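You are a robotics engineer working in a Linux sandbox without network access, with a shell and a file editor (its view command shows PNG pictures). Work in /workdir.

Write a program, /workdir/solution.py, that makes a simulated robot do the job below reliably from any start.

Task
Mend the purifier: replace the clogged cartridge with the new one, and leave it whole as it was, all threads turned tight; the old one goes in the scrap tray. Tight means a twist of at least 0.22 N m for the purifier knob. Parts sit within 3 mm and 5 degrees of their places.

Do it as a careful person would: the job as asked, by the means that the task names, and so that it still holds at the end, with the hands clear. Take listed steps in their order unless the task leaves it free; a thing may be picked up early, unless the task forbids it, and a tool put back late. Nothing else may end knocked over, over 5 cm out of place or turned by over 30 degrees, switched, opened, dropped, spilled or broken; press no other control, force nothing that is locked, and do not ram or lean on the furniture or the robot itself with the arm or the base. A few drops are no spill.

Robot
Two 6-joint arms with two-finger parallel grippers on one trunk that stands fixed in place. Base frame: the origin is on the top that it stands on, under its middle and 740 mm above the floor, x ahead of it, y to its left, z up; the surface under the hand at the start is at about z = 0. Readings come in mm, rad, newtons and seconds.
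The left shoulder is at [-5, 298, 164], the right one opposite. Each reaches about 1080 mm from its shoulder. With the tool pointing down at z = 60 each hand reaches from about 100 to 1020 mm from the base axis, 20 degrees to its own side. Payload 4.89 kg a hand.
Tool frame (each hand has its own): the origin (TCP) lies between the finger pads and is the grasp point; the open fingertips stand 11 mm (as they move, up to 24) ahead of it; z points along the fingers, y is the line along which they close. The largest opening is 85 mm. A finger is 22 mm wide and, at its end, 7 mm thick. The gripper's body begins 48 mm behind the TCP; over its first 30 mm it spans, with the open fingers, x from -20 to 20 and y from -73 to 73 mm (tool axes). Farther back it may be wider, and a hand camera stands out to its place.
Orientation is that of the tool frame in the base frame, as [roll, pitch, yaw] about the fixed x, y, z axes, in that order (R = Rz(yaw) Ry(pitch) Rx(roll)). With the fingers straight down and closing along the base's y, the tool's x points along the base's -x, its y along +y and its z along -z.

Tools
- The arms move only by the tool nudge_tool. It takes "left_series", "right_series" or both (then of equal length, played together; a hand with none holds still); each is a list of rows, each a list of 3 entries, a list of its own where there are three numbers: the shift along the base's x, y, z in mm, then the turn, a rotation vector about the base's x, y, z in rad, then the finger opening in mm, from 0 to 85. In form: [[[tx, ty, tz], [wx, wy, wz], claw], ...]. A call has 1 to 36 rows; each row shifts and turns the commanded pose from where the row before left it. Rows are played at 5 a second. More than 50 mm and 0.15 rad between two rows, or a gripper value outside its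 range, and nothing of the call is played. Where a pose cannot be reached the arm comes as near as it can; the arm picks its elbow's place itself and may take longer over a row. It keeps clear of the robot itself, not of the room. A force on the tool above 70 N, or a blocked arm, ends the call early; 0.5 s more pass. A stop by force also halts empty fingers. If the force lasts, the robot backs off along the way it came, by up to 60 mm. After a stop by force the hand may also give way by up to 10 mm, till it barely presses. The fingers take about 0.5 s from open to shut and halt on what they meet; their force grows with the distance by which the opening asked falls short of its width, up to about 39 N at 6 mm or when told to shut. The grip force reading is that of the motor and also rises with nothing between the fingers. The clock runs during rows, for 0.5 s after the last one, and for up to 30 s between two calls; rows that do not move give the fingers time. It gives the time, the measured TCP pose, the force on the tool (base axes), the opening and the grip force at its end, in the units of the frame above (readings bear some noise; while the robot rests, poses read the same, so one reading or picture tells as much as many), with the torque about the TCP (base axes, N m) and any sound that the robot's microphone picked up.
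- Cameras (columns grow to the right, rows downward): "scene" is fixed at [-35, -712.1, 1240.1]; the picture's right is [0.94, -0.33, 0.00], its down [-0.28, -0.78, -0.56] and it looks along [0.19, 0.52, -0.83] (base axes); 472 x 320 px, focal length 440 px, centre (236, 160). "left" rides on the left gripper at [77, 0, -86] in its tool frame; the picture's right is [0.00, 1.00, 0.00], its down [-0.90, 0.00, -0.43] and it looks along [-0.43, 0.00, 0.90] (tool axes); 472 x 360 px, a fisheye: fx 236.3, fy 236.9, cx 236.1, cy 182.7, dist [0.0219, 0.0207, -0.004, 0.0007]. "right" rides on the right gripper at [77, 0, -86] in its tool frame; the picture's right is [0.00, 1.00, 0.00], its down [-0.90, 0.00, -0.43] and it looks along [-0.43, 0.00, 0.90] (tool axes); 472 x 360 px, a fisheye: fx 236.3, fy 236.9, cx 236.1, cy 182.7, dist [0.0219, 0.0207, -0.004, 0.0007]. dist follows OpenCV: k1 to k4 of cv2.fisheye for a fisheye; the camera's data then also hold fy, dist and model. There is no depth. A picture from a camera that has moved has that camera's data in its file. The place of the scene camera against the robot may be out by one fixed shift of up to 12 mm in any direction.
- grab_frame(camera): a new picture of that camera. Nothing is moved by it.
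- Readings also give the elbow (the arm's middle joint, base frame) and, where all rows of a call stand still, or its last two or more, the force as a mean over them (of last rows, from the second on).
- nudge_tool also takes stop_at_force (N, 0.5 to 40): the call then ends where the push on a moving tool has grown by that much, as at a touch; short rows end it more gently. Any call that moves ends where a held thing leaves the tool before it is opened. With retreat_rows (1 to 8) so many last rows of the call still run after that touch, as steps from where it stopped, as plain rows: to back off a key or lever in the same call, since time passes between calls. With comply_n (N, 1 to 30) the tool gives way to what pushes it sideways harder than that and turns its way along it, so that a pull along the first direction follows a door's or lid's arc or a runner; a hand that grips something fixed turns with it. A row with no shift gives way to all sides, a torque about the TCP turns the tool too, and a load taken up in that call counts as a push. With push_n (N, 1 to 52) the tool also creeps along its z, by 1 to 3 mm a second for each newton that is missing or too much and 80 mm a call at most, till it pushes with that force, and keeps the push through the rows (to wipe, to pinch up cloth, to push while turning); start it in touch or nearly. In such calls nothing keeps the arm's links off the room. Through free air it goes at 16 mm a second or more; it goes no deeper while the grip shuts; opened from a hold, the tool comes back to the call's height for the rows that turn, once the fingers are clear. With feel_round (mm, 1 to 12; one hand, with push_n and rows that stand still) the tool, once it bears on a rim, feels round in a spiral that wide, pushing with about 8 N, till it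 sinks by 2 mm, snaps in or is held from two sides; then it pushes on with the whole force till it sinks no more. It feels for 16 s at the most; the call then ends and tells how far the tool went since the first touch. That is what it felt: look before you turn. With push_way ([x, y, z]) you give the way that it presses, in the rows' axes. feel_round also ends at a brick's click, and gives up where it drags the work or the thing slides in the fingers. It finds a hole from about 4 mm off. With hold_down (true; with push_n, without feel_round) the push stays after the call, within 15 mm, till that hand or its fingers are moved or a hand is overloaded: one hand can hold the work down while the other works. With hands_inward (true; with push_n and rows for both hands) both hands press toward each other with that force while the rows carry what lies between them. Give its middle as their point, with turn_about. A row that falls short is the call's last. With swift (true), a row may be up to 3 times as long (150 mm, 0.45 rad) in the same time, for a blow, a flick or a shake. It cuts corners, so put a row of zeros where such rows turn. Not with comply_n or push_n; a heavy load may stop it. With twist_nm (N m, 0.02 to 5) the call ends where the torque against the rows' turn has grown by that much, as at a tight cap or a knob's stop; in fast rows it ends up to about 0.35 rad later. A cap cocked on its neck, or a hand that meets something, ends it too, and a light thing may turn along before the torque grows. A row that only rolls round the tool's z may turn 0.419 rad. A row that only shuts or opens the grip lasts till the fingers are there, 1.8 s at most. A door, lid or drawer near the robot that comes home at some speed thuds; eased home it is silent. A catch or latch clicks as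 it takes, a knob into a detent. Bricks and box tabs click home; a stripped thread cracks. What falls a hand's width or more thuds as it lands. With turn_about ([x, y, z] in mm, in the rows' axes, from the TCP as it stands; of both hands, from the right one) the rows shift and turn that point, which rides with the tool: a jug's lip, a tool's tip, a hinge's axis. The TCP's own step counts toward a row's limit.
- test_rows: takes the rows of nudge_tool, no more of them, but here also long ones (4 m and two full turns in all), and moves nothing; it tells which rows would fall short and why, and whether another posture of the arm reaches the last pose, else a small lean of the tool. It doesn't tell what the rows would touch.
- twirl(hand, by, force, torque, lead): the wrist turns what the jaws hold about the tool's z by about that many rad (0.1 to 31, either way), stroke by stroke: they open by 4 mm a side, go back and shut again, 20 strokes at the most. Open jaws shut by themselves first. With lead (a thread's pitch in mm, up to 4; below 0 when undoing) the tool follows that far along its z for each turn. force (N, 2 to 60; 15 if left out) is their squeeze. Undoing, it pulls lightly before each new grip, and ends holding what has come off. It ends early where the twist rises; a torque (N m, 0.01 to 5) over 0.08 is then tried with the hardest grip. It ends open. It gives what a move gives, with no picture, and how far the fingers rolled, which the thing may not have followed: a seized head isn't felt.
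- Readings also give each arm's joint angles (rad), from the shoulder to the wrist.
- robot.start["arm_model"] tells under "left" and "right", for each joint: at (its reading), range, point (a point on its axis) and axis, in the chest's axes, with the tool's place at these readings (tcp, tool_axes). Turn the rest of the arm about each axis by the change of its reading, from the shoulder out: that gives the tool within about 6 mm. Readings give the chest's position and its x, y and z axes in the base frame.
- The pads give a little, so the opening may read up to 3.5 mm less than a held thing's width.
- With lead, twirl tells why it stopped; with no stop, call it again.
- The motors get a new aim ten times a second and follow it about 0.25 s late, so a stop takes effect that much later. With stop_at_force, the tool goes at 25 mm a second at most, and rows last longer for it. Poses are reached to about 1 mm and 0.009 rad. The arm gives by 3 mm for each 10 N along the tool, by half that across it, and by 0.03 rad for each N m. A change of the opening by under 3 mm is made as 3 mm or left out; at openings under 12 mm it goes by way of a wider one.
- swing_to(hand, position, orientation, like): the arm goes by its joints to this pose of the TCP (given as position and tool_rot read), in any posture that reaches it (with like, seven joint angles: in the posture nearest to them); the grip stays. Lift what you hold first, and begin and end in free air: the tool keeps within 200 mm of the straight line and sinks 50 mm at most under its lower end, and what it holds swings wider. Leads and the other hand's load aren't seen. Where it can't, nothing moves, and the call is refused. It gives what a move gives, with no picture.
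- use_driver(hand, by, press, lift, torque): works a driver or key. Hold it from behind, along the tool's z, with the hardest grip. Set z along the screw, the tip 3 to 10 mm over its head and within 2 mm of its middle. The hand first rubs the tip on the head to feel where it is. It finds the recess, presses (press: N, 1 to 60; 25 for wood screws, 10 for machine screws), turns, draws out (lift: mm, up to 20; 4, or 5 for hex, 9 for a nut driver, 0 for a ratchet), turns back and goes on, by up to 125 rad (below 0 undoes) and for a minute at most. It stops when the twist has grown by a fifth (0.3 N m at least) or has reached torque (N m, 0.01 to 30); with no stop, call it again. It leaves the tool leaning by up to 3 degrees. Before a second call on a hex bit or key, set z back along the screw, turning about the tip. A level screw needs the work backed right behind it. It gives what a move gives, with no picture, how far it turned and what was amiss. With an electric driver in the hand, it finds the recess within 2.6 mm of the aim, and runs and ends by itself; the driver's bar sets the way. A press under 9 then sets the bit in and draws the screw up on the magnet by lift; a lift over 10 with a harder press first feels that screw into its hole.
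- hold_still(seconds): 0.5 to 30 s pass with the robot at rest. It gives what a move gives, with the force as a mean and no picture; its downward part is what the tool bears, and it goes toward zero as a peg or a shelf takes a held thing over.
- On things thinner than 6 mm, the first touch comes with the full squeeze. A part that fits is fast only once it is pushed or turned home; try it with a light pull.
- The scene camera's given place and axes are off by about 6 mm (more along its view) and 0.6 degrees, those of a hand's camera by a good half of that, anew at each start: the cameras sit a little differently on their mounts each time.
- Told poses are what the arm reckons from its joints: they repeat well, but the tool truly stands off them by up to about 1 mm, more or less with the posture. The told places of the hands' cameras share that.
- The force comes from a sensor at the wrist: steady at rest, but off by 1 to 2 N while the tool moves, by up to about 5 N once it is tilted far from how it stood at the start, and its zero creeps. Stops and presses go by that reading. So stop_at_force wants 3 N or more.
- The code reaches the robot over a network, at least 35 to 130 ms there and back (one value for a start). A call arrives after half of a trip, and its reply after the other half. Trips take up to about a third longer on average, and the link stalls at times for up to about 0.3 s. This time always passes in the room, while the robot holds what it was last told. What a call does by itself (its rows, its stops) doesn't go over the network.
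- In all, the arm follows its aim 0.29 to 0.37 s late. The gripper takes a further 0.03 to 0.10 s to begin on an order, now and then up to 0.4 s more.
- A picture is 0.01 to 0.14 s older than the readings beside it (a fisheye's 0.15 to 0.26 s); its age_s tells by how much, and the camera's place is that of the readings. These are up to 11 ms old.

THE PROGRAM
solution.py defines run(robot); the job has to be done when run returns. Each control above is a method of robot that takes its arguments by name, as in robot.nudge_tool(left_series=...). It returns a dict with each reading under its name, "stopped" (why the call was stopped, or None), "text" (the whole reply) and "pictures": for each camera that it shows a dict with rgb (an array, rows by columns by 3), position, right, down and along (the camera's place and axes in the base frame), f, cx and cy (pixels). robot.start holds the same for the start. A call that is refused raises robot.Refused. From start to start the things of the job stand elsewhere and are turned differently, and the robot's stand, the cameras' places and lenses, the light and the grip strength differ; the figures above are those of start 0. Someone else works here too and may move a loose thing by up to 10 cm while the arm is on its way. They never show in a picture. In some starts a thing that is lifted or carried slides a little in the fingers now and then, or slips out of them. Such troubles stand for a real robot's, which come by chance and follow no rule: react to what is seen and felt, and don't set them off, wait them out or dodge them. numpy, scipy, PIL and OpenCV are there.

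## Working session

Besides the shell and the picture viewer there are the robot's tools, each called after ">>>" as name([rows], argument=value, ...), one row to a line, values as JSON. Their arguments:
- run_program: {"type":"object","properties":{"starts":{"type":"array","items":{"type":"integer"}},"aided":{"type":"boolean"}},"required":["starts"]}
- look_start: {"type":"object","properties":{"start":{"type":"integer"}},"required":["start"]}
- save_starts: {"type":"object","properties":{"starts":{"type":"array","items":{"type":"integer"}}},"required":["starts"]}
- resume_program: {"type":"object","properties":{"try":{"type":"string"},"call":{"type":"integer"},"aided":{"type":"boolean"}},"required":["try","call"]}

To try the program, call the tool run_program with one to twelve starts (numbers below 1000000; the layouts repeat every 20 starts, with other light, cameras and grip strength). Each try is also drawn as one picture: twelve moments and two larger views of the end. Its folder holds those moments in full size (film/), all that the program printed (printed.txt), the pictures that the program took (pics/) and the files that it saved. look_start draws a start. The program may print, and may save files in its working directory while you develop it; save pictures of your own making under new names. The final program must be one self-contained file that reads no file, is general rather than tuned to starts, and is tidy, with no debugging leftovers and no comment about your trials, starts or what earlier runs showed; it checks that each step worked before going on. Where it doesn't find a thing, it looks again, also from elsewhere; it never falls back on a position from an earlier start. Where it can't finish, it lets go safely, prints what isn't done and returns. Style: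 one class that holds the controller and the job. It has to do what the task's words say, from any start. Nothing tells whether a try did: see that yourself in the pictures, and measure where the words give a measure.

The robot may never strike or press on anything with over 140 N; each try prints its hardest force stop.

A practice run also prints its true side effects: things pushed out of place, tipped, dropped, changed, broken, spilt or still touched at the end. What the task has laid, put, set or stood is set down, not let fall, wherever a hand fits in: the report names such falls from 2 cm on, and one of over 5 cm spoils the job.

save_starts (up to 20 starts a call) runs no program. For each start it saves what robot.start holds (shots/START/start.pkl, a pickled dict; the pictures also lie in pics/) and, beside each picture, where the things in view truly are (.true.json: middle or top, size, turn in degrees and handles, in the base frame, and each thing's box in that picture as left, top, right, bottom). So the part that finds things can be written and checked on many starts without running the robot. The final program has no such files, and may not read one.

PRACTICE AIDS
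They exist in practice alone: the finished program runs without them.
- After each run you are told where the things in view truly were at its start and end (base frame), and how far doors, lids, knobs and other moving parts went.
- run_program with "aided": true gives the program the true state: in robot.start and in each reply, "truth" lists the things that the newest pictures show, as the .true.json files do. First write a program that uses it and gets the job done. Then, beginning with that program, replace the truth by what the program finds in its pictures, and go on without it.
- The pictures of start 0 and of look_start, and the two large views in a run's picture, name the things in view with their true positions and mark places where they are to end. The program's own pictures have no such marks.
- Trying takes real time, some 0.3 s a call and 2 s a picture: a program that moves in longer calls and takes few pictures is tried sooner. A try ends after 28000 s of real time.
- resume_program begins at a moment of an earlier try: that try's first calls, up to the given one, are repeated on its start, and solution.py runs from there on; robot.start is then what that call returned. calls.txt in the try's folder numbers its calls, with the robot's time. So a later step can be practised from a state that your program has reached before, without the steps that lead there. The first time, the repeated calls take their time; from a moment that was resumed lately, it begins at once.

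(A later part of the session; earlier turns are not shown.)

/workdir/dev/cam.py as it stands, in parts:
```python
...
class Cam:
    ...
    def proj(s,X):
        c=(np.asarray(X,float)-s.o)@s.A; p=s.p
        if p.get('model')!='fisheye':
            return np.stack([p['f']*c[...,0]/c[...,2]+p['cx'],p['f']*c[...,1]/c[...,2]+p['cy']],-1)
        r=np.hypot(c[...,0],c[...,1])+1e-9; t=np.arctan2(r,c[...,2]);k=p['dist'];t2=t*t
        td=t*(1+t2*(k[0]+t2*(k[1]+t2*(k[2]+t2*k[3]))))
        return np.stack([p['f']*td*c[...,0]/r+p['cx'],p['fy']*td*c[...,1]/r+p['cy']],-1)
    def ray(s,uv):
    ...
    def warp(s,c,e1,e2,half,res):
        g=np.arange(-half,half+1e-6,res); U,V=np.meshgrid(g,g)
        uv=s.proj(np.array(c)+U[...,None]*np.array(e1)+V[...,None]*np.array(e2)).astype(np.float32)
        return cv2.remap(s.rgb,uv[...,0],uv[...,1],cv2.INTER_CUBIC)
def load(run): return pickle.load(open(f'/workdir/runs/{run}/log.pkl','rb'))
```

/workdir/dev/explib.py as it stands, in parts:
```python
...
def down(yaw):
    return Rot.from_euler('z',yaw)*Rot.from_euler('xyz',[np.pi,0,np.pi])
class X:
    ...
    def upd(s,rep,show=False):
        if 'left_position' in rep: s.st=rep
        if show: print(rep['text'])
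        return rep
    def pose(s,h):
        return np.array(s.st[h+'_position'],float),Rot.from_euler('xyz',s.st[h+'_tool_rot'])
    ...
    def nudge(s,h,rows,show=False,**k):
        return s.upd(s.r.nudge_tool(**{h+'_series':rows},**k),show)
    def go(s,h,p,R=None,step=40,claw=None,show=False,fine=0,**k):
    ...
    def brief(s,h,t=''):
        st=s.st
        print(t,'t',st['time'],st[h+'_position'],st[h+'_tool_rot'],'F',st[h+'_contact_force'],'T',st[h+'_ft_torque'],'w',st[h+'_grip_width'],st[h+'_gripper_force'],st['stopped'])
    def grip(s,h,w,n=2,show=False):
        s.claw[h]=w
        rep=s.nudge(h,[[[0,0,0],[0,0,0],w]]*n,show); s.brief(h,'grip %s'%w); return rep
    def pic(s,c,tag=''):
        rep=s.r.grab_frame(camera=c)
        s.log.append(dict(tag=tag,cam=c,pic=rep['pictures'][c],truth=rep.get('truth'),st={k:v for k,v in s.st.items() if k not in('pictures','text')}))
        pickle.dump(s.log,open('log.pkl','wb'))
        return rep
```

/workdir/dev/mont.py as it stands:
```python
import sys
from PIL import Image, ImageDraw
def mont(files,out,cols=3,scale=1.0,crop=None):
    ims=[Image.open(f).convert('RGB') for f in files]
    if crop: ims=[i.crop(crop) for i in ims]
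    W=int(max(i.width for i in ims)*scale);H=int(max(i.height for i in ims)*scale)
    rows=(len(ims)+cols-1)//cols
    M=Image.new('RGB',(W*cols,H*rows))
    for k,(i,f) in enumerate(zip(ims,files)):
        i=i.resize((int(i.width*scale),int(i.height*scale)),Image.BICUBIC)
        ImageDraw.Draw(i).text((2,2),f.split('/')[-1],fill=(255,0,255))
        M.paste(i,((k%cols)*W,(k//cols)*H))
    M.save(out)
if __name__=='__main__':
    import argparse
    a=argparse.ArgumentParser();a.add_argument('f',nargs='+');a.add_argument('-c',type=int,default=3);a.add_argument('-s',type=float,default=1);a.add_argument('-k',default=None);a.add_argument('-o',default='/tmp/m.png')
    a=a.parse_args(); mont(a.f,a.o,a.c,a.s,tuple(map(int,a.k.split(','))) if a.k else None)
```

View /tmp/m.png

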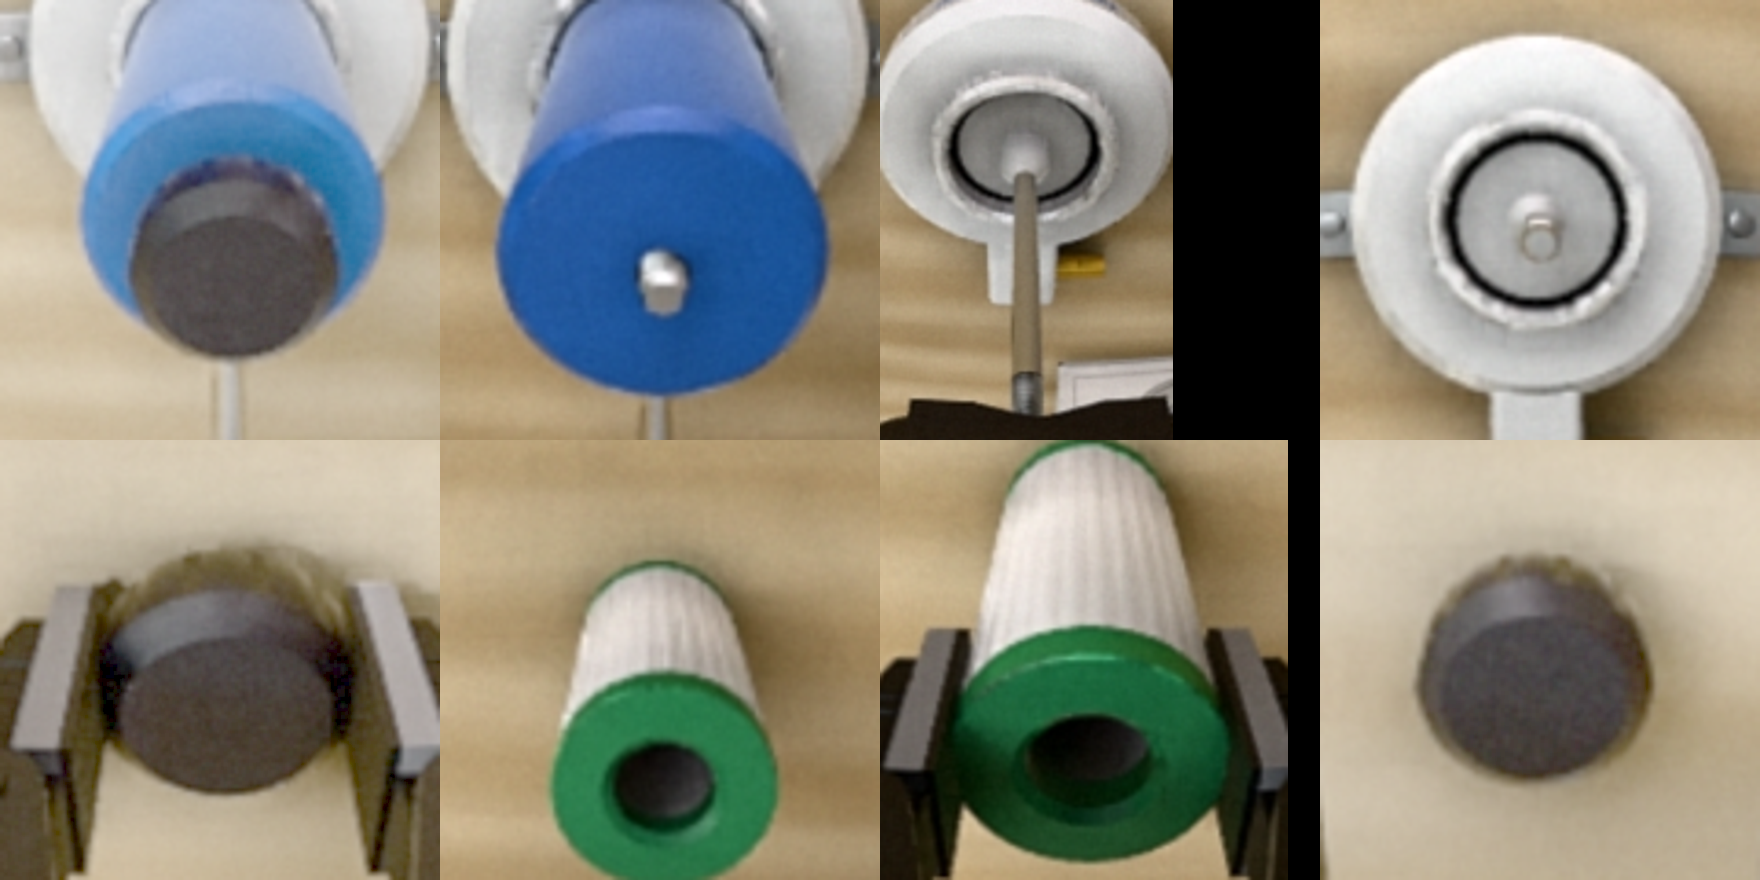

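```bash
cd /workdir; cat dev/explib.py > solution.py; cat >> solution.py <<'EOF'
def run(robot):
    x=X(robot)
    P=np.array([235.,-80,0])
    h='left'; x.claw[h]=0
    def tr(rep):
        for t in rep['truth']:
            if 'knob' in t['name']: print('    ',t['name'],t['centre'],t['yaw'],t['tilt'])
    def extra(rep): print('   ',rep['text'].split('1.0]]')[-1].replace('\n',' | '))
    x.go(h,P+[0,0,185],None,step=10)
    x.go(h,P+[0,0,185],down(1.5),fine=1)
    # side views
    Rs=Rot.from_euler('z',np.pi/2)*Rot.from_euler('y',-0.9)*down(0)
    print(robot.test_rows(right_series=[[list(np.array([400,-300,200.])-x.pose('right')[0]),list((Rot.from_euler('z',0.8)*Rs*down(0).inv()).as_rotvec()),85]])['text'])
    Rs=Rot.from_euler('z',0.9)*Rs
    x.go('right',[420,-250,300],Rs);x.go('right',[380,-230,220],Rs,step=20,stop_at_force=15);x.pic('right','side')
    x.go('right',[500,-600,450],down(0))
    for off in ([1,0],[2,0],[0,2],[3,0],[0,4]):
        print('OFFSET',off)
        o=np.array(off+[0.])
        x.go(h,P+o+[0,0,172],down(1.5),fine=1)
        x.go(h,P+o+[0,0,155],down(1.5),step=2,stop_at_force=4);tr(x.pic(h,'touch'))
        for i in range(2):
            rep=x.nudge(h,[[[0,0,0],[0,0,-0.25],0]]*8,push_n=5,twist_nm=0.2);x.brief(h,'turn');extra(rep)
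        tr(x.pic(h,'turned'))
        rep=x.nudge(h,[[[0,0,1],[0,0,0],0]]*5,stop_at_force=8);x.brief(h,'pull');tr(x.pic(h,'pulled'))
        rep=x.nudge(h,[[[0,0,0.06],[0,0,0.25],0]]*17);x.brief(h,'back')
        rep=x.nudge(h,[[[0,0,1],[0,0,0],0]]*10,stop_at_force=10);x.brief(h,'lift');tr(x.pic(h,'lifted'))
        if rep['stopped']: break
EOF
```

```text
(no output)
```

>>> resume_program(try="002_start2", call=29, aided=true)

```text
start 2: the program ran to its end; ended at 334 s after 68 calls; force stops 0; side effects: wf knob is still touched; picture: runs/005_start2/film.png
truly, at the start (base frame, mm): new cartridge middle [337.0, -324.0, 48.0], turned -69.0 degrees; purifier housing middle [235.0, -80.0, 78.0], turned -90.0 degrees; purifier knob middle [235.0, -80.0, 142.0], turned -90.0 degrees; scrap tray top [299.0, 278.0, 4.0], turned 90.0 degrees; purifier leaflet middle [514.0, 156.0, 133.0], turned -89.0 degrees; scrap tray middle [299.0, 278.0, 15.0], turned -90.0 degrees
truly, at the end (base frame, mm): new cartridge middle [337.0, -324.0, 48.0], turned -69.0 degrees; purifier housing middle [235.0, -80.0, 78.0], turned -90.0 degrees; purifier knob middle [236.0, -77.0, 161.0], turned 31.0 degrees; scrap tray top [299.0, 278.0, 4.0], turned 90.0 degrees; purifier leaflet middle [514.0, 156.0, 133.0], turned -89.0 degrees; scrap tray middle [299.0, 278.0, 15.0], turned -90.0 degrees
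1, 0.02] w 35.6 33.6 stopped in row 7 (left hand): the force on the tool changed by as much as was asked; the commanded pose now lies on the row's line, as far along as the tool got
     purifier knob [238.0, -81.0, 150.0] 2.0 0
turn t 305.3 [236.5, -80.7, 163.4] [3.138, -0.007, 2.644] F [-7.0, -3.7, 4.0] T [0.1, 0.02, 0.05] w 35.6 33.6 None
    
turn t 307.7 [234.6, -80.9, 162.8] [3.142, 0.002, 0.642] F [-12.4, -1.7, 4.8] T [0.01, 0.19, 0.06] w 35.6 34.2 None
    
     purifier knob [235.0, -80.0, 149.0] 132.0 0
pull t 309.0 [234.7, -80.9, 162.8] [-3.141, 0.007, 0.637] F [-0.4, 0.1, -1.0] T [-0.06, -0.02, 0.04] w 35.6 33.8 stopped in row 3 (left hand): the force on the tool changed by as much as was asked; the commanded pose now lies on the row's line, as far along as the tool got
     purifier knob [235.0, -80.0, 149.0] 132.0 0
back t 313.2 [235.2, -79.5, 164.6] [-3.138, 0.011, -1.394] F [0.5, 3.1, -1.6] T [0.03, -0.04, 0.02] w 35.6 33.4 None
lift t 315.9 [234.8, -80.5, 174.8] [-3.138, 0.007, -1.4] F [-0.1, 0.9, -1.3] T [-0.11, -0.04, 0.01] w 35.6 34.0 None
     purifier knob [235.0, -81.0, 161.0] 15.0 0
OFFSET [0, 4]
go [235. -76. 172.] t 318.1 [234.8, -76.3, 171.9] [-3.142, -0.002, -1.637] F [-0.3, -0.2, -1.3] T [0.02, -0.06, 0.02] w 35.6 34.2 None
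go [235. -76. 155.] t 319.9 [234.7, -75.9, 164.0] [3.141, -0.002, -1.646] F [-0.3, 0.0, 0.4] T [-0.02, -0.08, 0.01] w 35.6 33.6 stopped in row 7 (left hand): the force on the tool changed by as much as was asked; the commanded pose now lies on the row's line, as far along as the tool got
     purifier knob [234.0, -77.0, 150.0] 1.0 1
turn t 322.8 [237.1, -80.9, 163.5] [-3.131, 0.014, 2.639] F [4.5, -16.1, 3.5] T [-0.29, -0.1, 0.08] w 35.6 33.5 None
    
turn t 325.1 [236.5, -79.2, 163.0] [3.133, 0.014, 0.64] F [2.3, -9.5, 6.3] T [-0.06, 0.39, 0.07] w 33.5 34.3 None
    
     purifier knob [235.0, -80.0, 149.0] 147.0 0
pull t 326.5 [236.6, -79.2, 163.0] [3.135, 0.012, 0.637] F [-0.3, -0.8, -1.5] T [-0.02, 0.0, 0.02] w 33.5 34.4 stopped in row 4 (left hand): the force on the tool changed by as much as was asked; the commanded pose now lies on the row's line, as far along as the tool got
     purifier knob [235.0, -80.0, 149.0] 147.0 0
back t 331.0 [235.8, -81.4, 164.6] [3.133, 0.007, -1.393] F [-2.4, -6.2, -1.6] T [-0.12, 0.02, 0.0] w 33.5 33.4 None
lift t 333.7 [236.5, -79.2, 175.2] [3.135, 0.009, -1.396] F [0.4, 0.5, -1.9] T [-0.06, 0.03, 0.0] w 33.5 34.1 None
     purifier knob [236.0, -77.0, 161.0] 31.0 0
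```

```bash
cd /workdir; cut -c1-190 runs/005_start2/printed.txt | head -70
```

```text
go [235. -80. 185.] t 230.9 [235.3, -79.5, 185.5] [-3.136, -0.007, -1.54] F [-0.1, -0.1, -1.4] T [0.0, -0.03, 0.0] w 36.0 33.9 None
go [235. -80. 185.] t 232.7 [234.9, -79.4, 185.4] [-3.136, -0.005, -1.637] F [-0.4, 0.2, -2.1] T [-0.03, -0.06, 0.0] w 36.0 33.8 None
every row is in reach
go [ 420 -250  300] t 237.3 [420.6, -249.5, 300.1] [3.138, 0.899, -0.672] F [-1.4, -4.1, 0.9] T [0.3, -0.17, -0.43] w 85.2 0.1 None
go [ 380 -230  220] t 241.7 [379.7, -230.4, 219.9] [3.14, 0.901, -0.674] F [-1.2, -4.3, 1.1] T [0.32, -0.15, -0.41] w 85.2 0.1 None
go [ 500 -600  450] t 246.3 [499.8, -601.1, 450.6] [3.141, 0.002, 3.14] F [-0.1, 0.2, -0.2] T [-0.03, 0.0, -0.01] w 85.2 0.2 None
OFFSET [1, 0]
go [236. -80. 172.] t 248.1 [235.9, -80.5, 171.8] [3.138, -0.005, -1.637] F [-0.5, 0.3, -1.2] T [-0.06, -0.1, 0.02] w 36.0 33.9 None
go [236. -80. 155.] t 250.0 [235.5, -79.4, 163.2] [3.138, -0.004, -1.637] F [-0.1, -0.1, -0.2] T [0.07, -0.06, 0.0] w 36.0 34.0 stopped in row 7 (left hand): the force on the tool changed by
     purifier knob [235.0, -80.0, 150.0] -4.0 0
turn t 252.4 [235.8, -80.7, 162.8] [3.138, -0.002, 2.646] F [-0.9, -2.6, 4.2] T [0.03, -0.03, 0.05] w 36.0 34.1 None
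    
turn t 254.7 [234.8, -80.5, 162.3] [3.136, -0.001, 0.644] F [-3.7, -1.7, 3.8] T [0.02, -0.02, 0.05] w 36.0 33.8 None
    
     purifier knob [235.0, -80.0, 149.0] 127.0 0
pull t 256.8 [234.8, -80.4, 162.3] [3.131, 0.0, 0.64] F [-3.5, 1.4, 0.7] T [-0.14, -0.1, 0.02] w 36.0 33.8 stopped in row 5 (left hand): the force on the tool changed by as much as was asked
     purifier knob [235.0, -80.0, 149.0] 127.0 0
back t 261.0 [235.9, -79.7, 164.3] [3.135, 0.0, -1.395] F [0.4, 0.0, -1.3] T [-0.01, 0.03, 0.0] w 36.0 33.6 None
lift t 263.7 [235.5, -79.6, 173.7] [3.135, 0.0, -1.396] F [-0.6, 0.2, -1.6] T [-0.03, -0.1, -0.01] w 36.0 33.9 None
     purifier knob [235.0, -80.0, 160.0] 10.0 0
OFFSET [2, 0]
go [237. -80. 172.] t 265.8 [237.4, -80.4, 172.5] [-3.14, -0.001, -1.637] F [-0.4, -0.1, -1.9] T [0.01, -0.08, 0.01] w 36.0 34.0 None
go [237. -80. 155.] t 267.6 [235.4, -80.4, 163.5] [3.14, -0.002, -1.646] F [-0.2, 0.3, -1.8] T [-0.02, -0.02, 0.01] w 35.6 33.6 stopped in row 6 (left hand): the force on the tool changed by
     purifier knob [235.0, -80.0, 150.0] -1.0 0
turn t 270.0 [235.4, -80.5, 163.0] [3.14, -0.002, 2.642] F [-4.1, 1.8, 4.5] T [0.05, 0.02, 0.04] w 35.6 33.6 None
    
turn t 272.3 [235.4, -80.3, 162.7] [3.14, 0.0, 0.644] F [-7.2, 1.4, 4.7] T [0.04, -0.01, 0.05] w 35.6 33.4 None
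    
     purifier knob [235.0, -80.0, 149.0] 130.0 0
pull t 274.4 [235.4, -80.2, 162.7] [3.138, 0.0, 0.64] F [-3.8, 0.8, 0.1] T [-0.13, -0.08, -0.01] w 35.6 33.8 stopped in row 5 (left hand): the force on the tool changed by as much as was ask
     purifier knob [235.0, -80.0, 149.0] 130.0 0
back t 278.6 [236.0, -80.4, 164.3] [3.14, 0.003, -1.4] F [-3.6, 0.3, -2.1] T [-0.02, 0.05, 0.01] w 35.6 33.1 None
lift t 281.3 [237.0, -80.2, 174.4] [-3.14, 0.003, -1.4] F [-0.2, -0.3, -1.5] T [0.05, -0.05, -0.02] w 35.6 33.8 None
     purifier knob [236.0, -80.0, 161.0] 13.0 0
OFFSET [0, 2]
go [235. -78. 172.] t 283.5 [235.0, -78.0, 172.0] [3.141, 0.007, -1.644] F [0.1, 0.4, -1.5] T [-0.06, 0.01, 0.01] w 35.6 33.7 None
go [235. -78. 155.] t 285.3 [235.5, -79.3, 163.9] [3.141, -0.005, -1.644] F [0.3, -3.5, -0.4] T [-0.11, 0.01, -0.03] w 35.6 33.5 stopped in row 6 (left hand): the force on the tool changed b
     purifier knob [235.0, -80.0, 150.0] 1.0 0
turn t 287.7 [236.2, -80.7, 163.4] [-3.138, 0.004, 2.65] F [2.4, -7.3, 5.1] T [0.1, 0.05, 0.06] w 35.6 33.9 None
    
turn t 290.1 [234.8, -80.7, 162.9] [3.138, 0.005, 0.646] F [-1.0, -8.8, 4.8] T [-0.12, 0.02, 0.04] w 35.6 33.8 None
    
     purifier knob [235.0, -80.0, 149.0] 132.0 0
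pull t 291.6 [234.8, -80.7, 163.0] [3.14, 0.005, 0.644] F [-0.1, -4.9, -1.6] T [0.06, -0.03, -0.01] w 35.6 33.4 stopped in row 4 (left hand): the force on the tool changed by as much as was 
     purifier knob [235.0, -80.0, 149.0] 132.0 0
back t 296.1 [235.2, -79.1, 164.5] [-3.14, -0.005, -1.391] F [0.9, -3.9, -1.0] T [-0.08, 0.03, -0.01] w 35.6 34.0 None
lift t 298.8 [234.8, -77.9, 174.8] [-3.14, -0.004, -1.391] F [0.4, -0.3, -1.0] T [0.04, 0.04, 0.0] w 35.6 33.3 None
     purifier knob [235.0, -78.0, 160.0] 16.0 0
OFFSET [3, 0]
go [238. -80. 172.] t 301.0 [237.9, -80.1, 171.7] [-3.14, 0.003, -1.642] F [-0.3, 0.6, -0.8] T [-0.08, -0.06, -0.01] w 35.6 33.7 None
go [238. -80. 155.] t 302.9 [238.3, -80.4, 164.4] [-3.14, 0.003, -1.642] F [0.2, 0.2, -1.0] T [-0.05, -0.01, 0.02] w 35.6 33.6 stopped in row 7 (left hand): the force on the tool changed by 
     purifier knob [238.0, -81.0, 150.0] 2.0 0
turn t 305.3 [236.5, -80.7, 163.4] [3.138, -0.007, 2.644] F [-7.0, -3.7, 4.0] T [0.1, 0.02, 0.05] w 35.6 33.6 None
    
turn t 307.7 [234.6, -80.9, 162.8] [3.142, 0.002, 0.642] F [-12.4, -1.7, 4.8] T [0.01, 0.19, 0.06] w 35.6 34.2 None
    
     purifier knob [235.0, -80.0, 149.0] 132.0 0
pull t 309.0 [234.7, -80.9, 162.8] [-3.141, 0.007, 0.637] F [-0.4, 0.1, -1.0] T [-0.06, -0.02, 0.04] w 35.6 33.8 stopped in row 3 (left hand): the force on the tool changed by as much as was
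     purifier knob [235.0, -80.0, 149.0] 132.0 0
back t 313.2 [235.2, -79.5, 164.6] [-3.138, 0.011, -1.394] F [0.5, 3.1, -1.6] T [0.03, -0.04, 0.02] w 35.6 33.4 None
lift t 315.9 [234.8, -80.5, 174.8] [-3.138, 0.007, -1.4] F [-0.1, 0.9, -1.3] T [-0.11, -0.04, 0.01] w 35.6 34.0 None
     purifier knob [235.0, -81.0, 161.0] 15.0 0
OFFSET [0, 4]
go [235. -76. 172.] t 318.1 [234.8, -76.3, 171.9] [-3.142, -0.002, -1.637] F [-0.3, -0.2, -1.3] T [0.02, -0.06, 0.02] w 35.6 34.2 None
go [235. -76. 155.] t 319.9 [234.7, -75.9, 164.0] [3.141, -0.002, -1.646] F [-0.3, 0.0, 0.4] T [-0.02, -0.08, 0.01] w 35.6 33.6 stopped in row 7 (left hand): the force on the tool changed by
     purifier knob [234.0, -77.0, 150.0] 1.0 1
turn t 322.8 [237.1, -80.9, 163.5] [-3.131, 0.014, 2.639] F [4.5, -16.1, 3.5] T [-0.29, -0.1, 0.08] w 35.6 33.5 None
    
turn t 325.1 [236.5, -79.2, 163.0] [3.133, 0.014, 0.64] F [2.3, -9.5, 6.3] T [-0.06, 0.39, 0.07] w 33.5 34.3 None
    
```

```bash
cd /workdir; cat > /tmp/a.py <<'EOF'
import sys; sys.path.insert(0,'/workdir/dev')
from cam import *
from PIL import Image
L=load('005_start2')
e=L[0]; c=Cam(e['pic']); print(c.o, e['st']['left_position'], e['st']['left_tool_rot'])
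P=np.array([235.,-80,0]); d=P-c.o; d[2]=0; d/=np.linalg.norm(d); e1=np.array([d[1],-d[0],0])
w=c.warp(P+[0,0,160],e1,[0,0,-1],160,0.4)
for z in range(0,320,20):
    v=int((320-z)/0.4); cv2.line(w,(0,v),(20,v),(255,0,0),1); cv2.putText(w,str(z),(22,v+4),0,0.4,(255,0,0))
M=Image.new('RGB',(1850,801)); M.paste(Image.fromarray(w),(0,0)); M.paste(Image.fromarray(c.rgb).resize((1049,800),Image.BICUBIC),(801,0)); M.save('/tmp/m.png')
EOF
python3 /tmp/a.py
```

```text
[ 470.  -301.7  213.8] [234.8, -79.5, 185.3] [-3.138, -0.005, -1.637]
```

View /tmp/m.png

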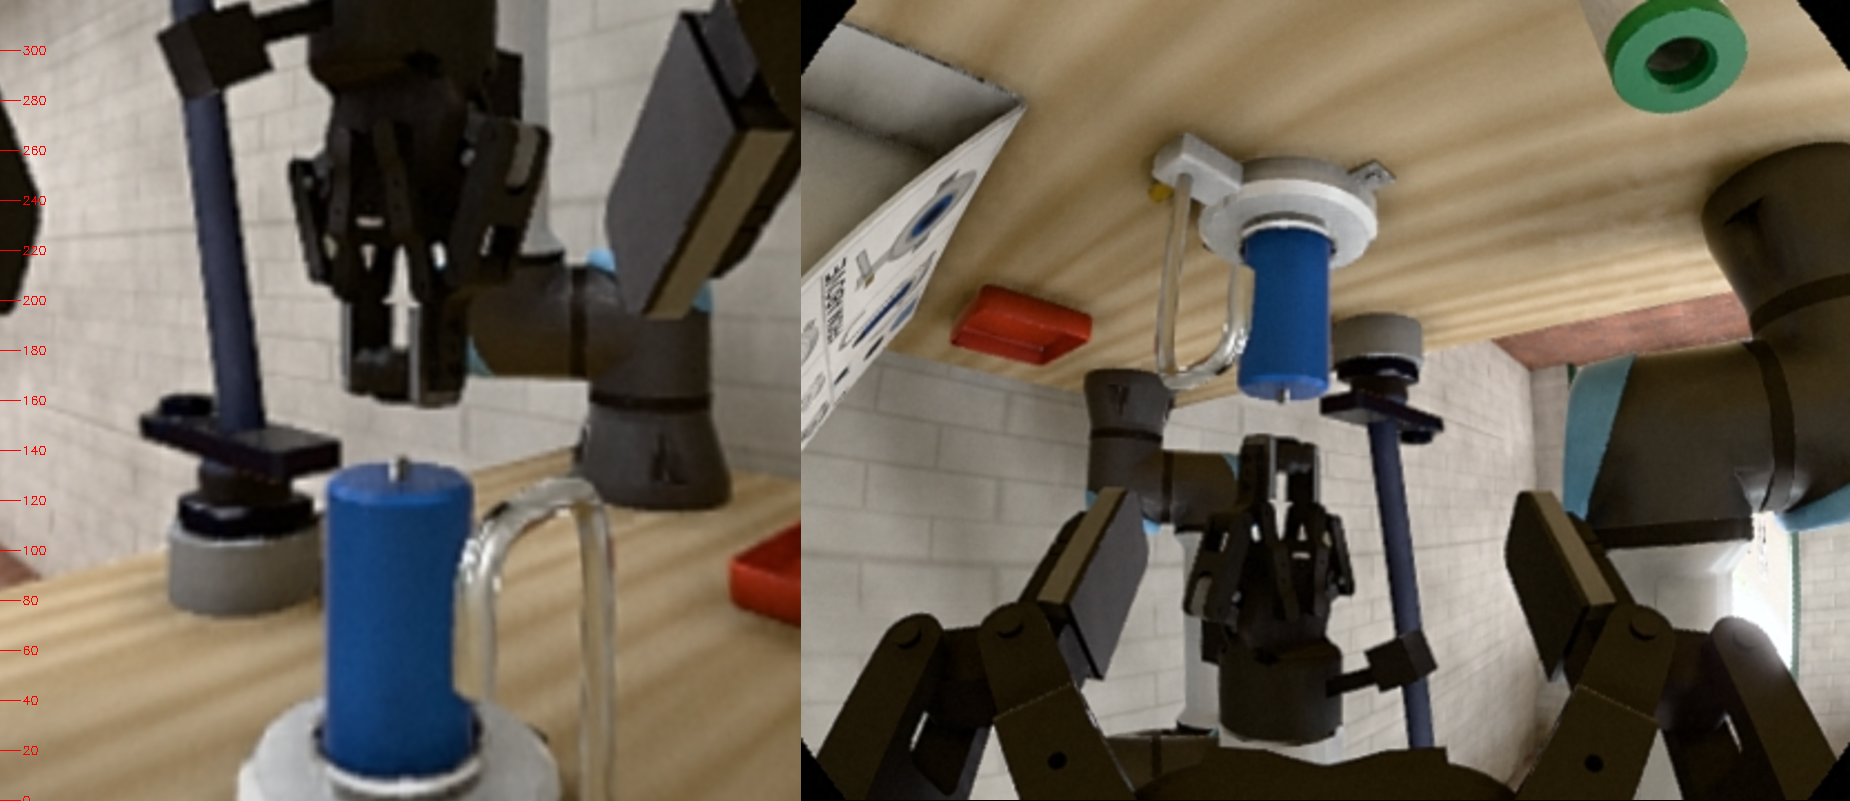

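```bash
cd /workdir; cat > /tmp/a.py <<'EOF'
import sys; sys.path.insert(0,'/workdir/dev')
from cam import *
from PIL import Image
np.set_printoptions(precision=1,suppress=True)
A=load('002_start2');B=load('003_start2');S=load('005_start2')
def get(L,tag,k=0): return Cam([e for e in L if e['tag']==tag][k]['pic'])
def tri(obs):
    M=np.zeros((3,3));b=np.zeros(3)
    for c,uv in obs:
        d=c.ray(uv);Q=np.eye(3)-np.outer(d,d);M+=Q;b+=Q@c.o
    X=np.linalg.solve(M,b);return X-[235,-80,0],[round(float(np.linalg.norm(c.proj(X)-uv)),1) for c,uv in obs]
side=get(S,'side');low=get(A,'low');tw=get(A,'twirl',3);l90=get(A,'low90');hi=get(A,'hi');mid=get(A,'mid')
print('base',tri([(side,(172.8,80.1)),(tw,(157,154)),(l90,(415/1.3,(657-468)/1.3))]))
print('bend1',tri([(side,(162.9,167.4)),(low,(239,277)),(tw,(102,198))]))
print('bend2',tri([(side,(196,148)),(low,(160,296)),(tw,(53,98))]))
print('tip',tri([(side,(197.6,120.6)),(low,(164.6,274.6)),(tw,(85,86))]))
# overlay
P=np.array([235.,-80,0])
sp=np.array([[95,0,25],[95,0,150],[97,-20,170],[107,-70,170],[110,-85,155],[110,-85,135]])+P
def box(c,s):
    return [np.array(c)+np.array(s)*[i,j,k]/2 for i in(-1,1) for j in(-1,1) for k in(-1,1)]
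out=[]
for c in (side,l90,tw,hi,get(B,'knobtable'),get(A,'atknob')):
    im=cv2.resize(c.rgb,None,fx=1.3,fy=1.3,interpolation=cv2.INTER_CUBIC)
    def dots(X,col):
        for u in c.proj(X): cv2.circle(im,tuple(np.round(u*1.3).astype(int)),2,col,-1)
    dots(sp,(255,0,0)); dots(np.array(box([0,0,110],[130,60,20])),(0,255,0))
    a=np.linspace(0,6.28,16); dots(np.c_[-10+50*np.cos(a),50*np.sin(a),0*a],(255,0,255))
    out.append(im)
Image.fromarray(np.vstack([np.hstack(out[:3]),np.hstack(out[3:])])).save('/tmp/m.png')
EOF
python3 /tmp/a.py
```

```text
base (array([91.6,  1.7, 17.1]), [2.0, 4.3, 5.1])
bend1 (array([ 87.9,  -0.2, 133. ]), [3.9, 4.6, 7.1])
bend2 (array([107. , -73.4, 139.1]), [2.2, 0.8, 2.2])
tip (array([105.7, -75.4, 110.9]), [0.8, 1.5, 3.3])
```

View /tmp/m.png

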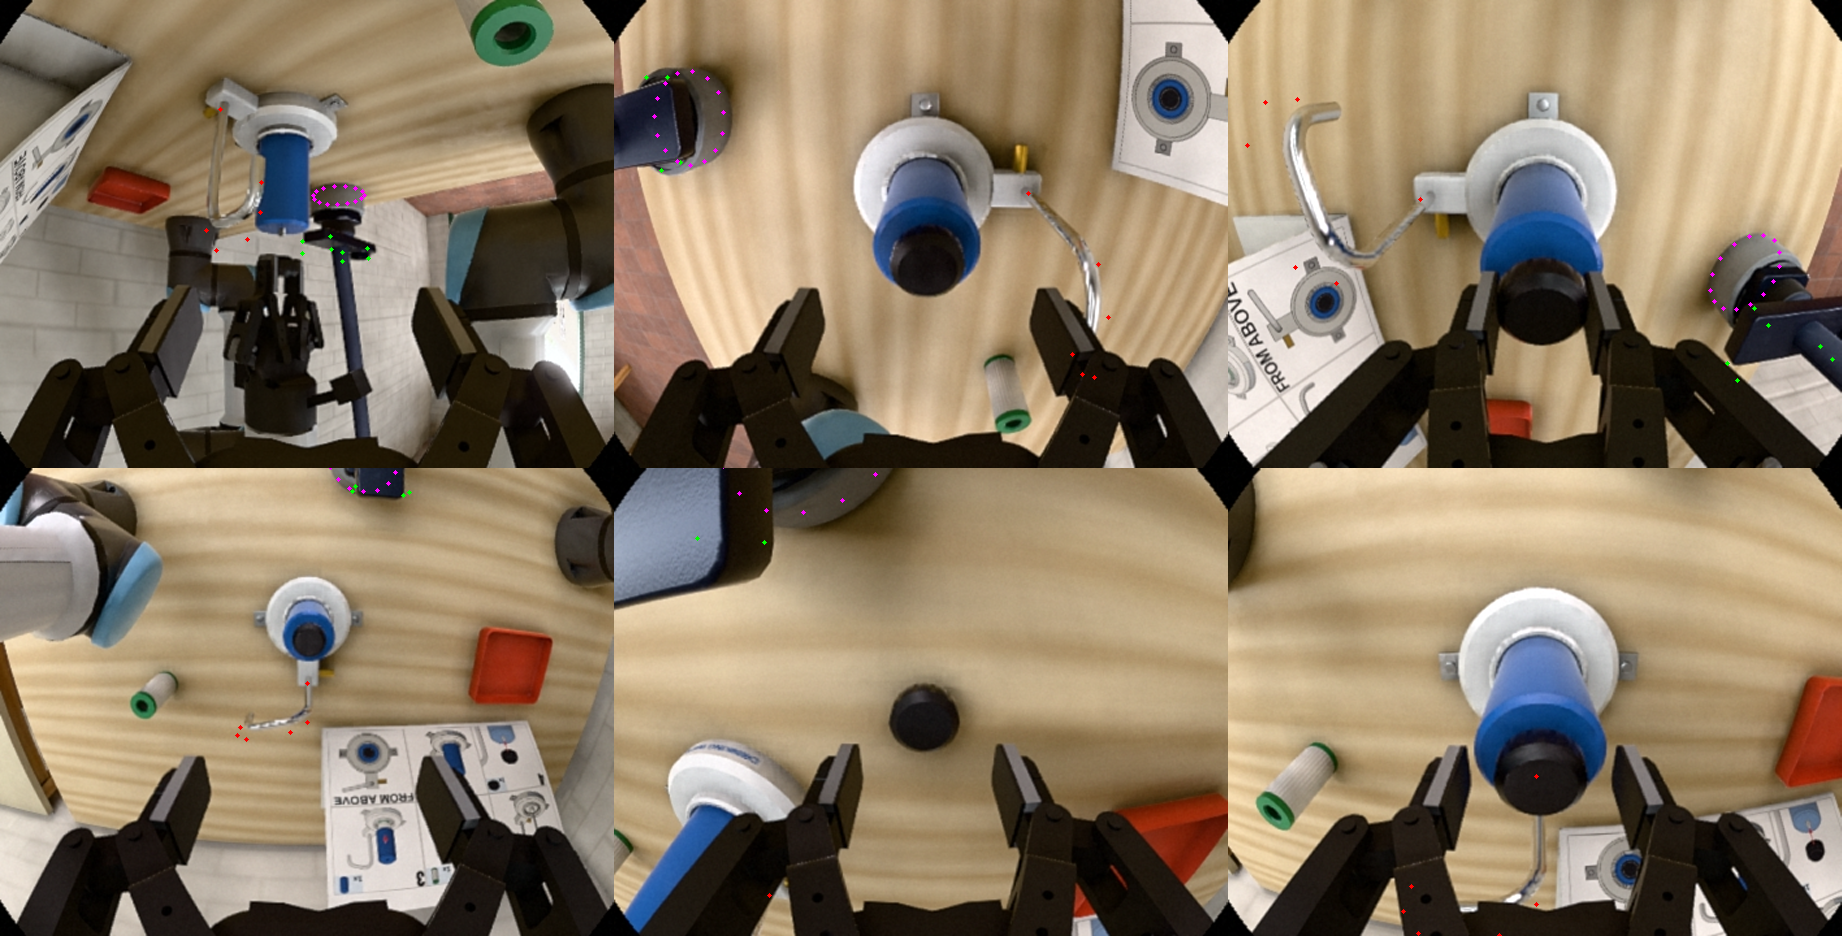

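```bash
cd /workdir
cat dev/explib.py > solution.py; cat >> solution.py <<'EOF'
def run(robot):
    x=X(robot)
    P=np.array([235.,-80,0])
    h='left'; x.claw[h]=0
    def tr(rep,n):
        for t in rep['truth']:
            if n in t['name']: print('    ',t['name'],t['centre'],t['yaw'],t['tilt'])
    def extra(rep): print('   ',rep['text'].split('1.0]]')[-1].replace('\n',' | '))
    for off in ([0,0],[1,0],[0,1.5],[2,0],[0,3],[-4,0]):
        print('OFFSET',off)
        o=np.array(off+[0.])
        x.go(h,P+[0,0,137],down(0),step=8)
        x.go(h,P+o+[0,0,135],down(0),fine=1)
        rep=x.go(h,P+o+[0,0,112],down(0),step=2,stop_at_force=6);tr(x.pic(h,'touch'),'housing')
        if rep['left_position'][2]>121:
            rep=x.nudge(h,[[[0,0,0],[0,0,0],0]]*3,push_n=10,feel_round=5);x.brief(h,'feel');extra(rep);tr(x.pic(h,'felt'),'housing')
    x.go(h,P+[0,0,137],down(0),step=8)
    x.go(h,P+[0,0,262],down(0),step=20)
    H=np.array([270.,90,0])
    x.go(h,H+[0,0,262]);x.go(h,H+[0,0,105],down(0));x.go(h,H+[0,0,85],step=5,stop_at_force=5)
    x.grip(h,85);x.go(h,H+[0,0,230]);x.go(h,P+[0,0,230]);x.go(h,P+[0,0,175],down(0),fine=1)
    x.go(h,P+[0,0,116],down(0),fine=1,step=15,claw=70,stop_at_force=10)
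    x.grip(h,0,4)
    for off in ([0,0],[1,0],[0,2],[3,0],[0,4],[-5,0]):
        print('OFFSET',off)
        o=np.array(off+[0.])
        x.go(h,P+[0,0,137],down(0),step=8)
        x.go(h,P+o+[0,0,135],down(0),fine=1)
        rep=x.go(h,P+o+[0,0,110],down(0),step=2,stop_at_force=6);tr(x.pic(h,'touch'),'clogged')
        if rep['left_position'][2]>119:
            rep=x.nudge(h,[[[0,0,0],[0,0,0],0]]*3,push_n=10,feel_round=5);x.brief(h,'feel');extra(rep);tr(x.pic(h,'felt'),'clogged')
EOF
```

```text
(no output)
```

>>> resume_program(try="003_start2", call=50, aided=true)

```text
start 2: the program ran to its end; ended at 358 s after 79 calls; force stops 0; side effects: wf old is still touched; picture: runs/006_start2/film.png
truly, at the start (base frame, mm): new cartridge middle [337.0, -324.0, 48.0], turned -69.0 degrees; purifier housing middle [235.0, -80.0, 78.0], turned -90.0 degrees; purifier knob middle [235.0, -80.0, 142.0], turned -90.0 degrees; scrap tray top [299.0, 278.0, 4.0], turned 90.0 degrees; purifier leaflet middle [514.0, 156.0, 133.0], turned -89.0 degrees; scrap tray middle [299.0, 278.0, 15.0], turned -90.0 degrees
truly, at the end (base frame, mm): new cartridge middle [337.0, -324.0, 48.0], turned -69.0 degrees; purifier housing middle [269.0, 91.0, 54.0], turned -84.0 degrees; purifier knob middle [149.0, 59.0, 10.0], turned -79.0 degrees; clogged cartridge middle [232.0, -80.0, 72.0], turned -90.0 degrees; scrap tray top [299.0, 278.0, 4.0], turned 90.0 degrees; purifier leaflet middle [514.0, 156.0, 133.0], turned -89.0 degrees; scrap tray middle [299.0, 278.0, 15.0], turned -90.0 degrees
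] w 41.6 33.8 stopped in row 13 (left hand): the force on the tool changed by as much as was asked; the commanded pose now lies on the row's line, as far along as the tool got
     clogged cartridge [235.0, -79.0, 72.0] -90.0 0
OFFSET [3, 0]
go [235. -80. 137.] t 337.9 [235.4, -79.5, 136.8] [3.124, -0.002, -3.141] F [0.1, 0.6, -2.2] T [-0.06, -0.01, 0.0] w 41.6 34.1 None
go [238. -80. 135.] t 339.7 [237.6, -79.9, 135.1] [-3.14, -0.002, 3.142] F [0.3, 0.6, -2.0] T [-0.08, 0.02, 0.02] w 41.6 33.9 None
go [238. -80. 110.] t 342.9 [237.8, -80.1, 116.9] [-3.139, 0.003, 3.141] F [-0.1, 0.3, -1.1] T [-0.02, 0.0, 0.03] w 41.6 33.9 stopped in row 13 (left hand): the force on the tool changed by as much as was asked; the commanded pose now lies on the row's line, as far along as the tool got
     clogged cartridge [237.0, -80.0, 72.0] -90.0 1
OFFSET [0, 4]
go [235. -80. 137.] t 344.3 [235.2, -79.8, 136.9] [-3.139, 0.003, 3.141] F [0.7, 0.2, -1.9] T [-0.02, 0.09, 0.0] w 41.6 33.8 None
go [235. -76. 135.] t 346.1 [235.3, -76.0, 135.2] [3.138, -0.004, -3.141] F [0.3, -0.1, -2.4] T [0.02, 0.03, 0.0] w 41.6 33.7 None
go [235. -76. 110.] t 348.1 [236.0, -77.4, 128.4] [-3.133, 0.003, -3.141] F [0.4, -1.9, -1.2] T [-0.24, -0.08, 0.02] w 41.6 34.4 stopped in row 7 (left hand): the force on the tool changed by as much as was asked; the commanded pose now lies on the row's line, as far along as the tool got
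     clogged cartridge [235.0, -78.0, 83.0] -90.0 1
feel t 351.3 [235.8, -80.1, 116.9] [3.131, 0.002, 3.141] F [0.1, 0.2, 0.3] T [-0.02, 0.04, 0.03] w 41.6 33.7 stopped in row 3 (left hand): it sank and bears again, or is held from two sides; the commanded pose is now the measured one
     | stopped in row 3 (left hand): it sank and bears again, or is held from two sides; the commanded pose is now the measured one
     clogged cartridge [235.0, -80.0, 72.0] -90.0 1
OFFSET [-5, 0]
go [235. -80. 137.] t 352.7 [235.1, -79.8, 137.1] [-3.141, 0.002, 3.141] F [0.3, 0.2, -2.5] T [-0.03, 0.01, 0.01] w 41.6 34.3 None
go [230. -80. 135.] t 354.5 [230.4, -79.7, 135.2] [-3.14, -0.002, 3.141] F [1.5, -0.7, -2.5] T [-0.04, -0.09, 0.01] w 41.6 34.3 None
go [230. -80. 110.] t 357.5 [230.6, -80.4, 117.5] [-3.142, -0.002, 3.141] F [1.4, 0.3, -0.2] T [-0.04, -0.1, 0.04] w 41.6 33.8 stopped in row 12 (left hand): the force on the tool changed by as much as was asked; the commanded pose now lies on the row's line, as far along as the tool got
     clogged cartridge [232.0, -80.0, 72.0] -90.0 3
```

```bash
cd /workdir; grep -v -E "137\.\]" runs/006_start2/printed.txt | sed 's/\[-\?3.1[0-9]*, [^]]*\]//; s/ t [0-9.]* / /; s/(left hand).*//' | cut -c1-220 | head -90
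```

```text
OFFSET [0, 0]
go [235. -80. 135.] [234.9, -80.3, 135.6]  F [0.3, 0.3, -2.4] T [-0.04, 0.02, 0.0] w 58.0 33.8 None
go [235. -80. 112.] [234.8, -80.8, 118.7]  F [0.2, 0.1, -1.1] T [-0.05, 0.01, 0.01] w 58.0 33.3 stopped in row 11 
     purifier housing [235.0, -80.0, 78.0] -89.0 0
OFFSET [1, 0]
go [236. -80. 135.] [236.1, -79.8, 135.0]  F [-0.5, -0.4, -2.2] T [0.05, -0.08, -0.01] w 58.0 33.4 None
go [236. -80. 112.] [236.3, -80.0, 118.8]  F [-0.2, 0.7, 0.0] T [-0.09, -0.03, 0.0] w 58.0 33.7 stopped in row 12 
     purifier housing [236.0, -80.0, 78.0] -90.0 0
OFFSET [0, 1.5]
go [235.  -78.5 135. ] [234.7, -78.9, 135.1]  F [0.3, 0.1, -2.2] T [0.0, 0.03, 0.01] w 58.0 33.8 None
go [235.  -78.5 112. ] [235.0, -79.4, 118.5]  F [-0.3, -0.3, -0.8] T [0.04, -0.07, 0.01] w 58.0 33.8 stopped in row 11 
     purifier housing [235.0, -79.0, 78.0] -90.0 0
OFFSET [2, 0]
go [237. -80. 135.] [236.6, -80.4, 135.3]  F [0.2, -0.2, -2.4] T [0.0, 0.03, 0.01] w 58.0 33.6 None
go [237. -80. 112.] [236.2, -80.5, 118.7]  F [-0.8, 0.8, -0.2] T [-0.09, -0.1, 0.0] w 58.0 33.9 stopped in row 11 
     purifier housing [236.0, -80.0, 78.0] -90.0 0
OFFSET [0, 3]
go [235. -77. 135.] [234.7, -77.2, 134.6]  F [-0.5, 0.3, -2.5] T [-0.03, -0.1, 0.0] w 58.0 34.0 None
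go [235. -77. 112.] [235.5, -77.9, 130.1]  F [0.9, -1.2, -0.9] T [0.0, 0.01, 0.01] w 58.0 33.8 stopped in row 6 
     purifier housing [235.0, -78.0, 89.0] -90.0 0
feel [235.4, -79.6, 118.6]  F [-0.9, 0.2, 0.0] T [-0.02, -0.1, 0.01] w 58.0 32.9 stopped in row 3 
     | stopped in row 3 
     purifier housing [235.0, -79.0, 78.0] -89.0 0
OFFSET [-4, 0]
go [231. -80. 135.] [231.2, -80.4, 134.8]  F [0.1, 0.5, -1.6] T [-0.05, 0.01, -0.01] w 57.6 33.1 None
go [231. -80. 112.] [231.4, -80.6, 132.2]  F [1.0, 0.4, -0.7] T [-0.08, -0.03, 0.01] w 57.6 32.5 stopped in row 5 
     purifier housing [231.0, -80.0, 91.0] -84.0 0
feel [235.2, -79.6, 119.1]  F [-0.7, 0.3, 0.4] T [0.01, -0.13, 0.02] w 57.6 32.8 stopped in row 3 
     | stopped in row 3 
     purifier housing [235.0, -79.0, 78.0] -84.0 0
go [235. -80. 262.] [234.8, -79.6, 261.4]  F [0.1, 0.5, -2.1] T [-0.07, 0.0, 0.0] w 57.6 33.0 None
go [270.  90. 262.] [269.8, 89.0, 262.1]  F [0.2, -0.1, -2.4] T [0.02, 0.0, 0.0] w 57.6 32.7 None
go [270.  90. 105.] [269.9, 90.3, 105.4]  F [0.1, 0.5, -1.9] T [-0.07, -0.01, 0.01] w 57.6 32.2 None
go [270.  90.  85.] [269.9, 90.1, 95.2]  F [0.3, -0.1, 0.2] T [-0.09, -0.1, 0.01] w 57.6 32.5 stopped in row 5 
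grip 85 [269.9, 90.2, 95.2]  F [0.0, 0.1, -0.6] T [-0.02, -0.04, 0.02] w 84.8 0.0 None
go [270.  90. 230.] [269.9, 89.6, 230.0]  F [0.0, 0.7, -1.4] T [-0.1, -0.01, -0.01] w 84.8 0.1 None
go [235. -80. 230.] [234.2, -79.7, 229.4]  F [-0.1, 0.5, -1.3] T [-0.09, -0.02, 0.02] w 84.8 0.0 None
go [235. -80. 175.] [235.5, -80.0, 175.5]  F [-0.3, 0.1, -1.1] T [-0.01, -0.06, 0.01] w 84.8 0.1 None
go [235. -80. 116.] [235.2, -79.3, 116.4]  F [0.3, 0.3, -1.1] T [-0.03, 0.01, 0.02] w 69.9 0.0 None
grip 0 [234.9, -79.7, 116.7]  F [0.7, 0.8, 1.5] T [0.04, -0.15, 0.0] w 41.6 33.7 None
OFFSET [0, 0]
go [235. -80. 135.] [234.1, -80.5, 134.9]  F [0.4, -0.2, -1.7] T [0.04, 0.04, -0.01] w 41.6 33.7 None
go [235. -80. 110.] [235.3, -80.2, 116.7]  F [0.3, -0.1, -0.3] T [0.03, -0.05, 0.01] w 41.6 34.1 stopped in row 13 
     clogged cartridge [235.0, -80.0, 72.0] -90.0 0
OFFSET [1, 0]
go [236. -80. 135.] [236.1, -80.0, 134.9]  F [-0.2, 0.2, -2.5] T [-0.04, -0.04, 0.01] w 41.6 34.3 None
go [236. -80. 110.] [235.7, -80.1, 116.8]  F [-0.4, 0.2, -0.4] T [0.01, -0.08, 0.02] w 41.6 33.6 stopped in row 13 
     clogged cartridge [236.0, -80.0, 72.0] -90.0 0
OFFSET [0, 2]
go [235. -78. 135.] [235.5, -77.6, 134.9]  F [0.0, 0.2, -2.1] T [-0.03, -0.04, 0.01] w 41.6 33.5 None
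go [235. -78. 110.] [235.3, -78.5, 116.9]  F [0.3, -1.7, -0.2] T [-0.18, 0.08, 0.02] w 41.6 33.8 stopped in row 13 
     clogged cartridge [235.0, -79.0, 72.0] -90.0 0
OFFSET [3, 0]
go [238. -80. 135.] [237.6, -79.9, 135.1]  F [0.3, 0.6, -2.0] T [-0.08, 0.02, 0.02] w 41.6 33.9 None
go [238. -80. 110.] [237.8, -80.1, 116.9]  F [-0.1, 0.3, -1.1] T [-0.02, 0.0, 0.03] w 41.6 33.9 stopped in row 13 
     clogged cartridge [237.0, -80.0, 72.0] -90.0 1
OFFSET [0, 4]
go [235. -76. 135.] [235.3, -76.0, 135.2]  F [0.3, -0.1, -2.4] T [0.02, 0.03, 0.0] w 41.6 33.7 None
go [235. -76. 110.] [236.0, -77.4, 128.4]  F [0.4, -1.9, -1.2] T [-0.24, -0.08, 0.02] w 41.6 34.4 stopped in row 7 
     clogged cartridge [235.0, -78.0, 83.0] -90.0 1
feel [235.8, -80.1, 116.9]  F [0.1, 0.2, 0.3] T [-0.02, 0.04, 0.03] w 41.6 33.7 stopped in row 3 
     | stopped in row 3 
     clogged cartridge [235.0, -80.0, 72.0] -90.0 1
OFFSET [-5, 0]
go [230. -80. 135.] [230.4, -79.7, 135.2]  F [1.5, -0.7, -2.5] T [-0.04, -0.09, 0.01] w 41.6 34.3 None
go [230. -80. 110.] [230.6, -80.4, 117.5]  F [1.4, 0.3, -0.2] T [-0.04, -0.1, 0.04] w 41.6 33.8 stopped in row 12 
     clogged cartridge [232.0, -80.0, 72.0] -90.0 3
```

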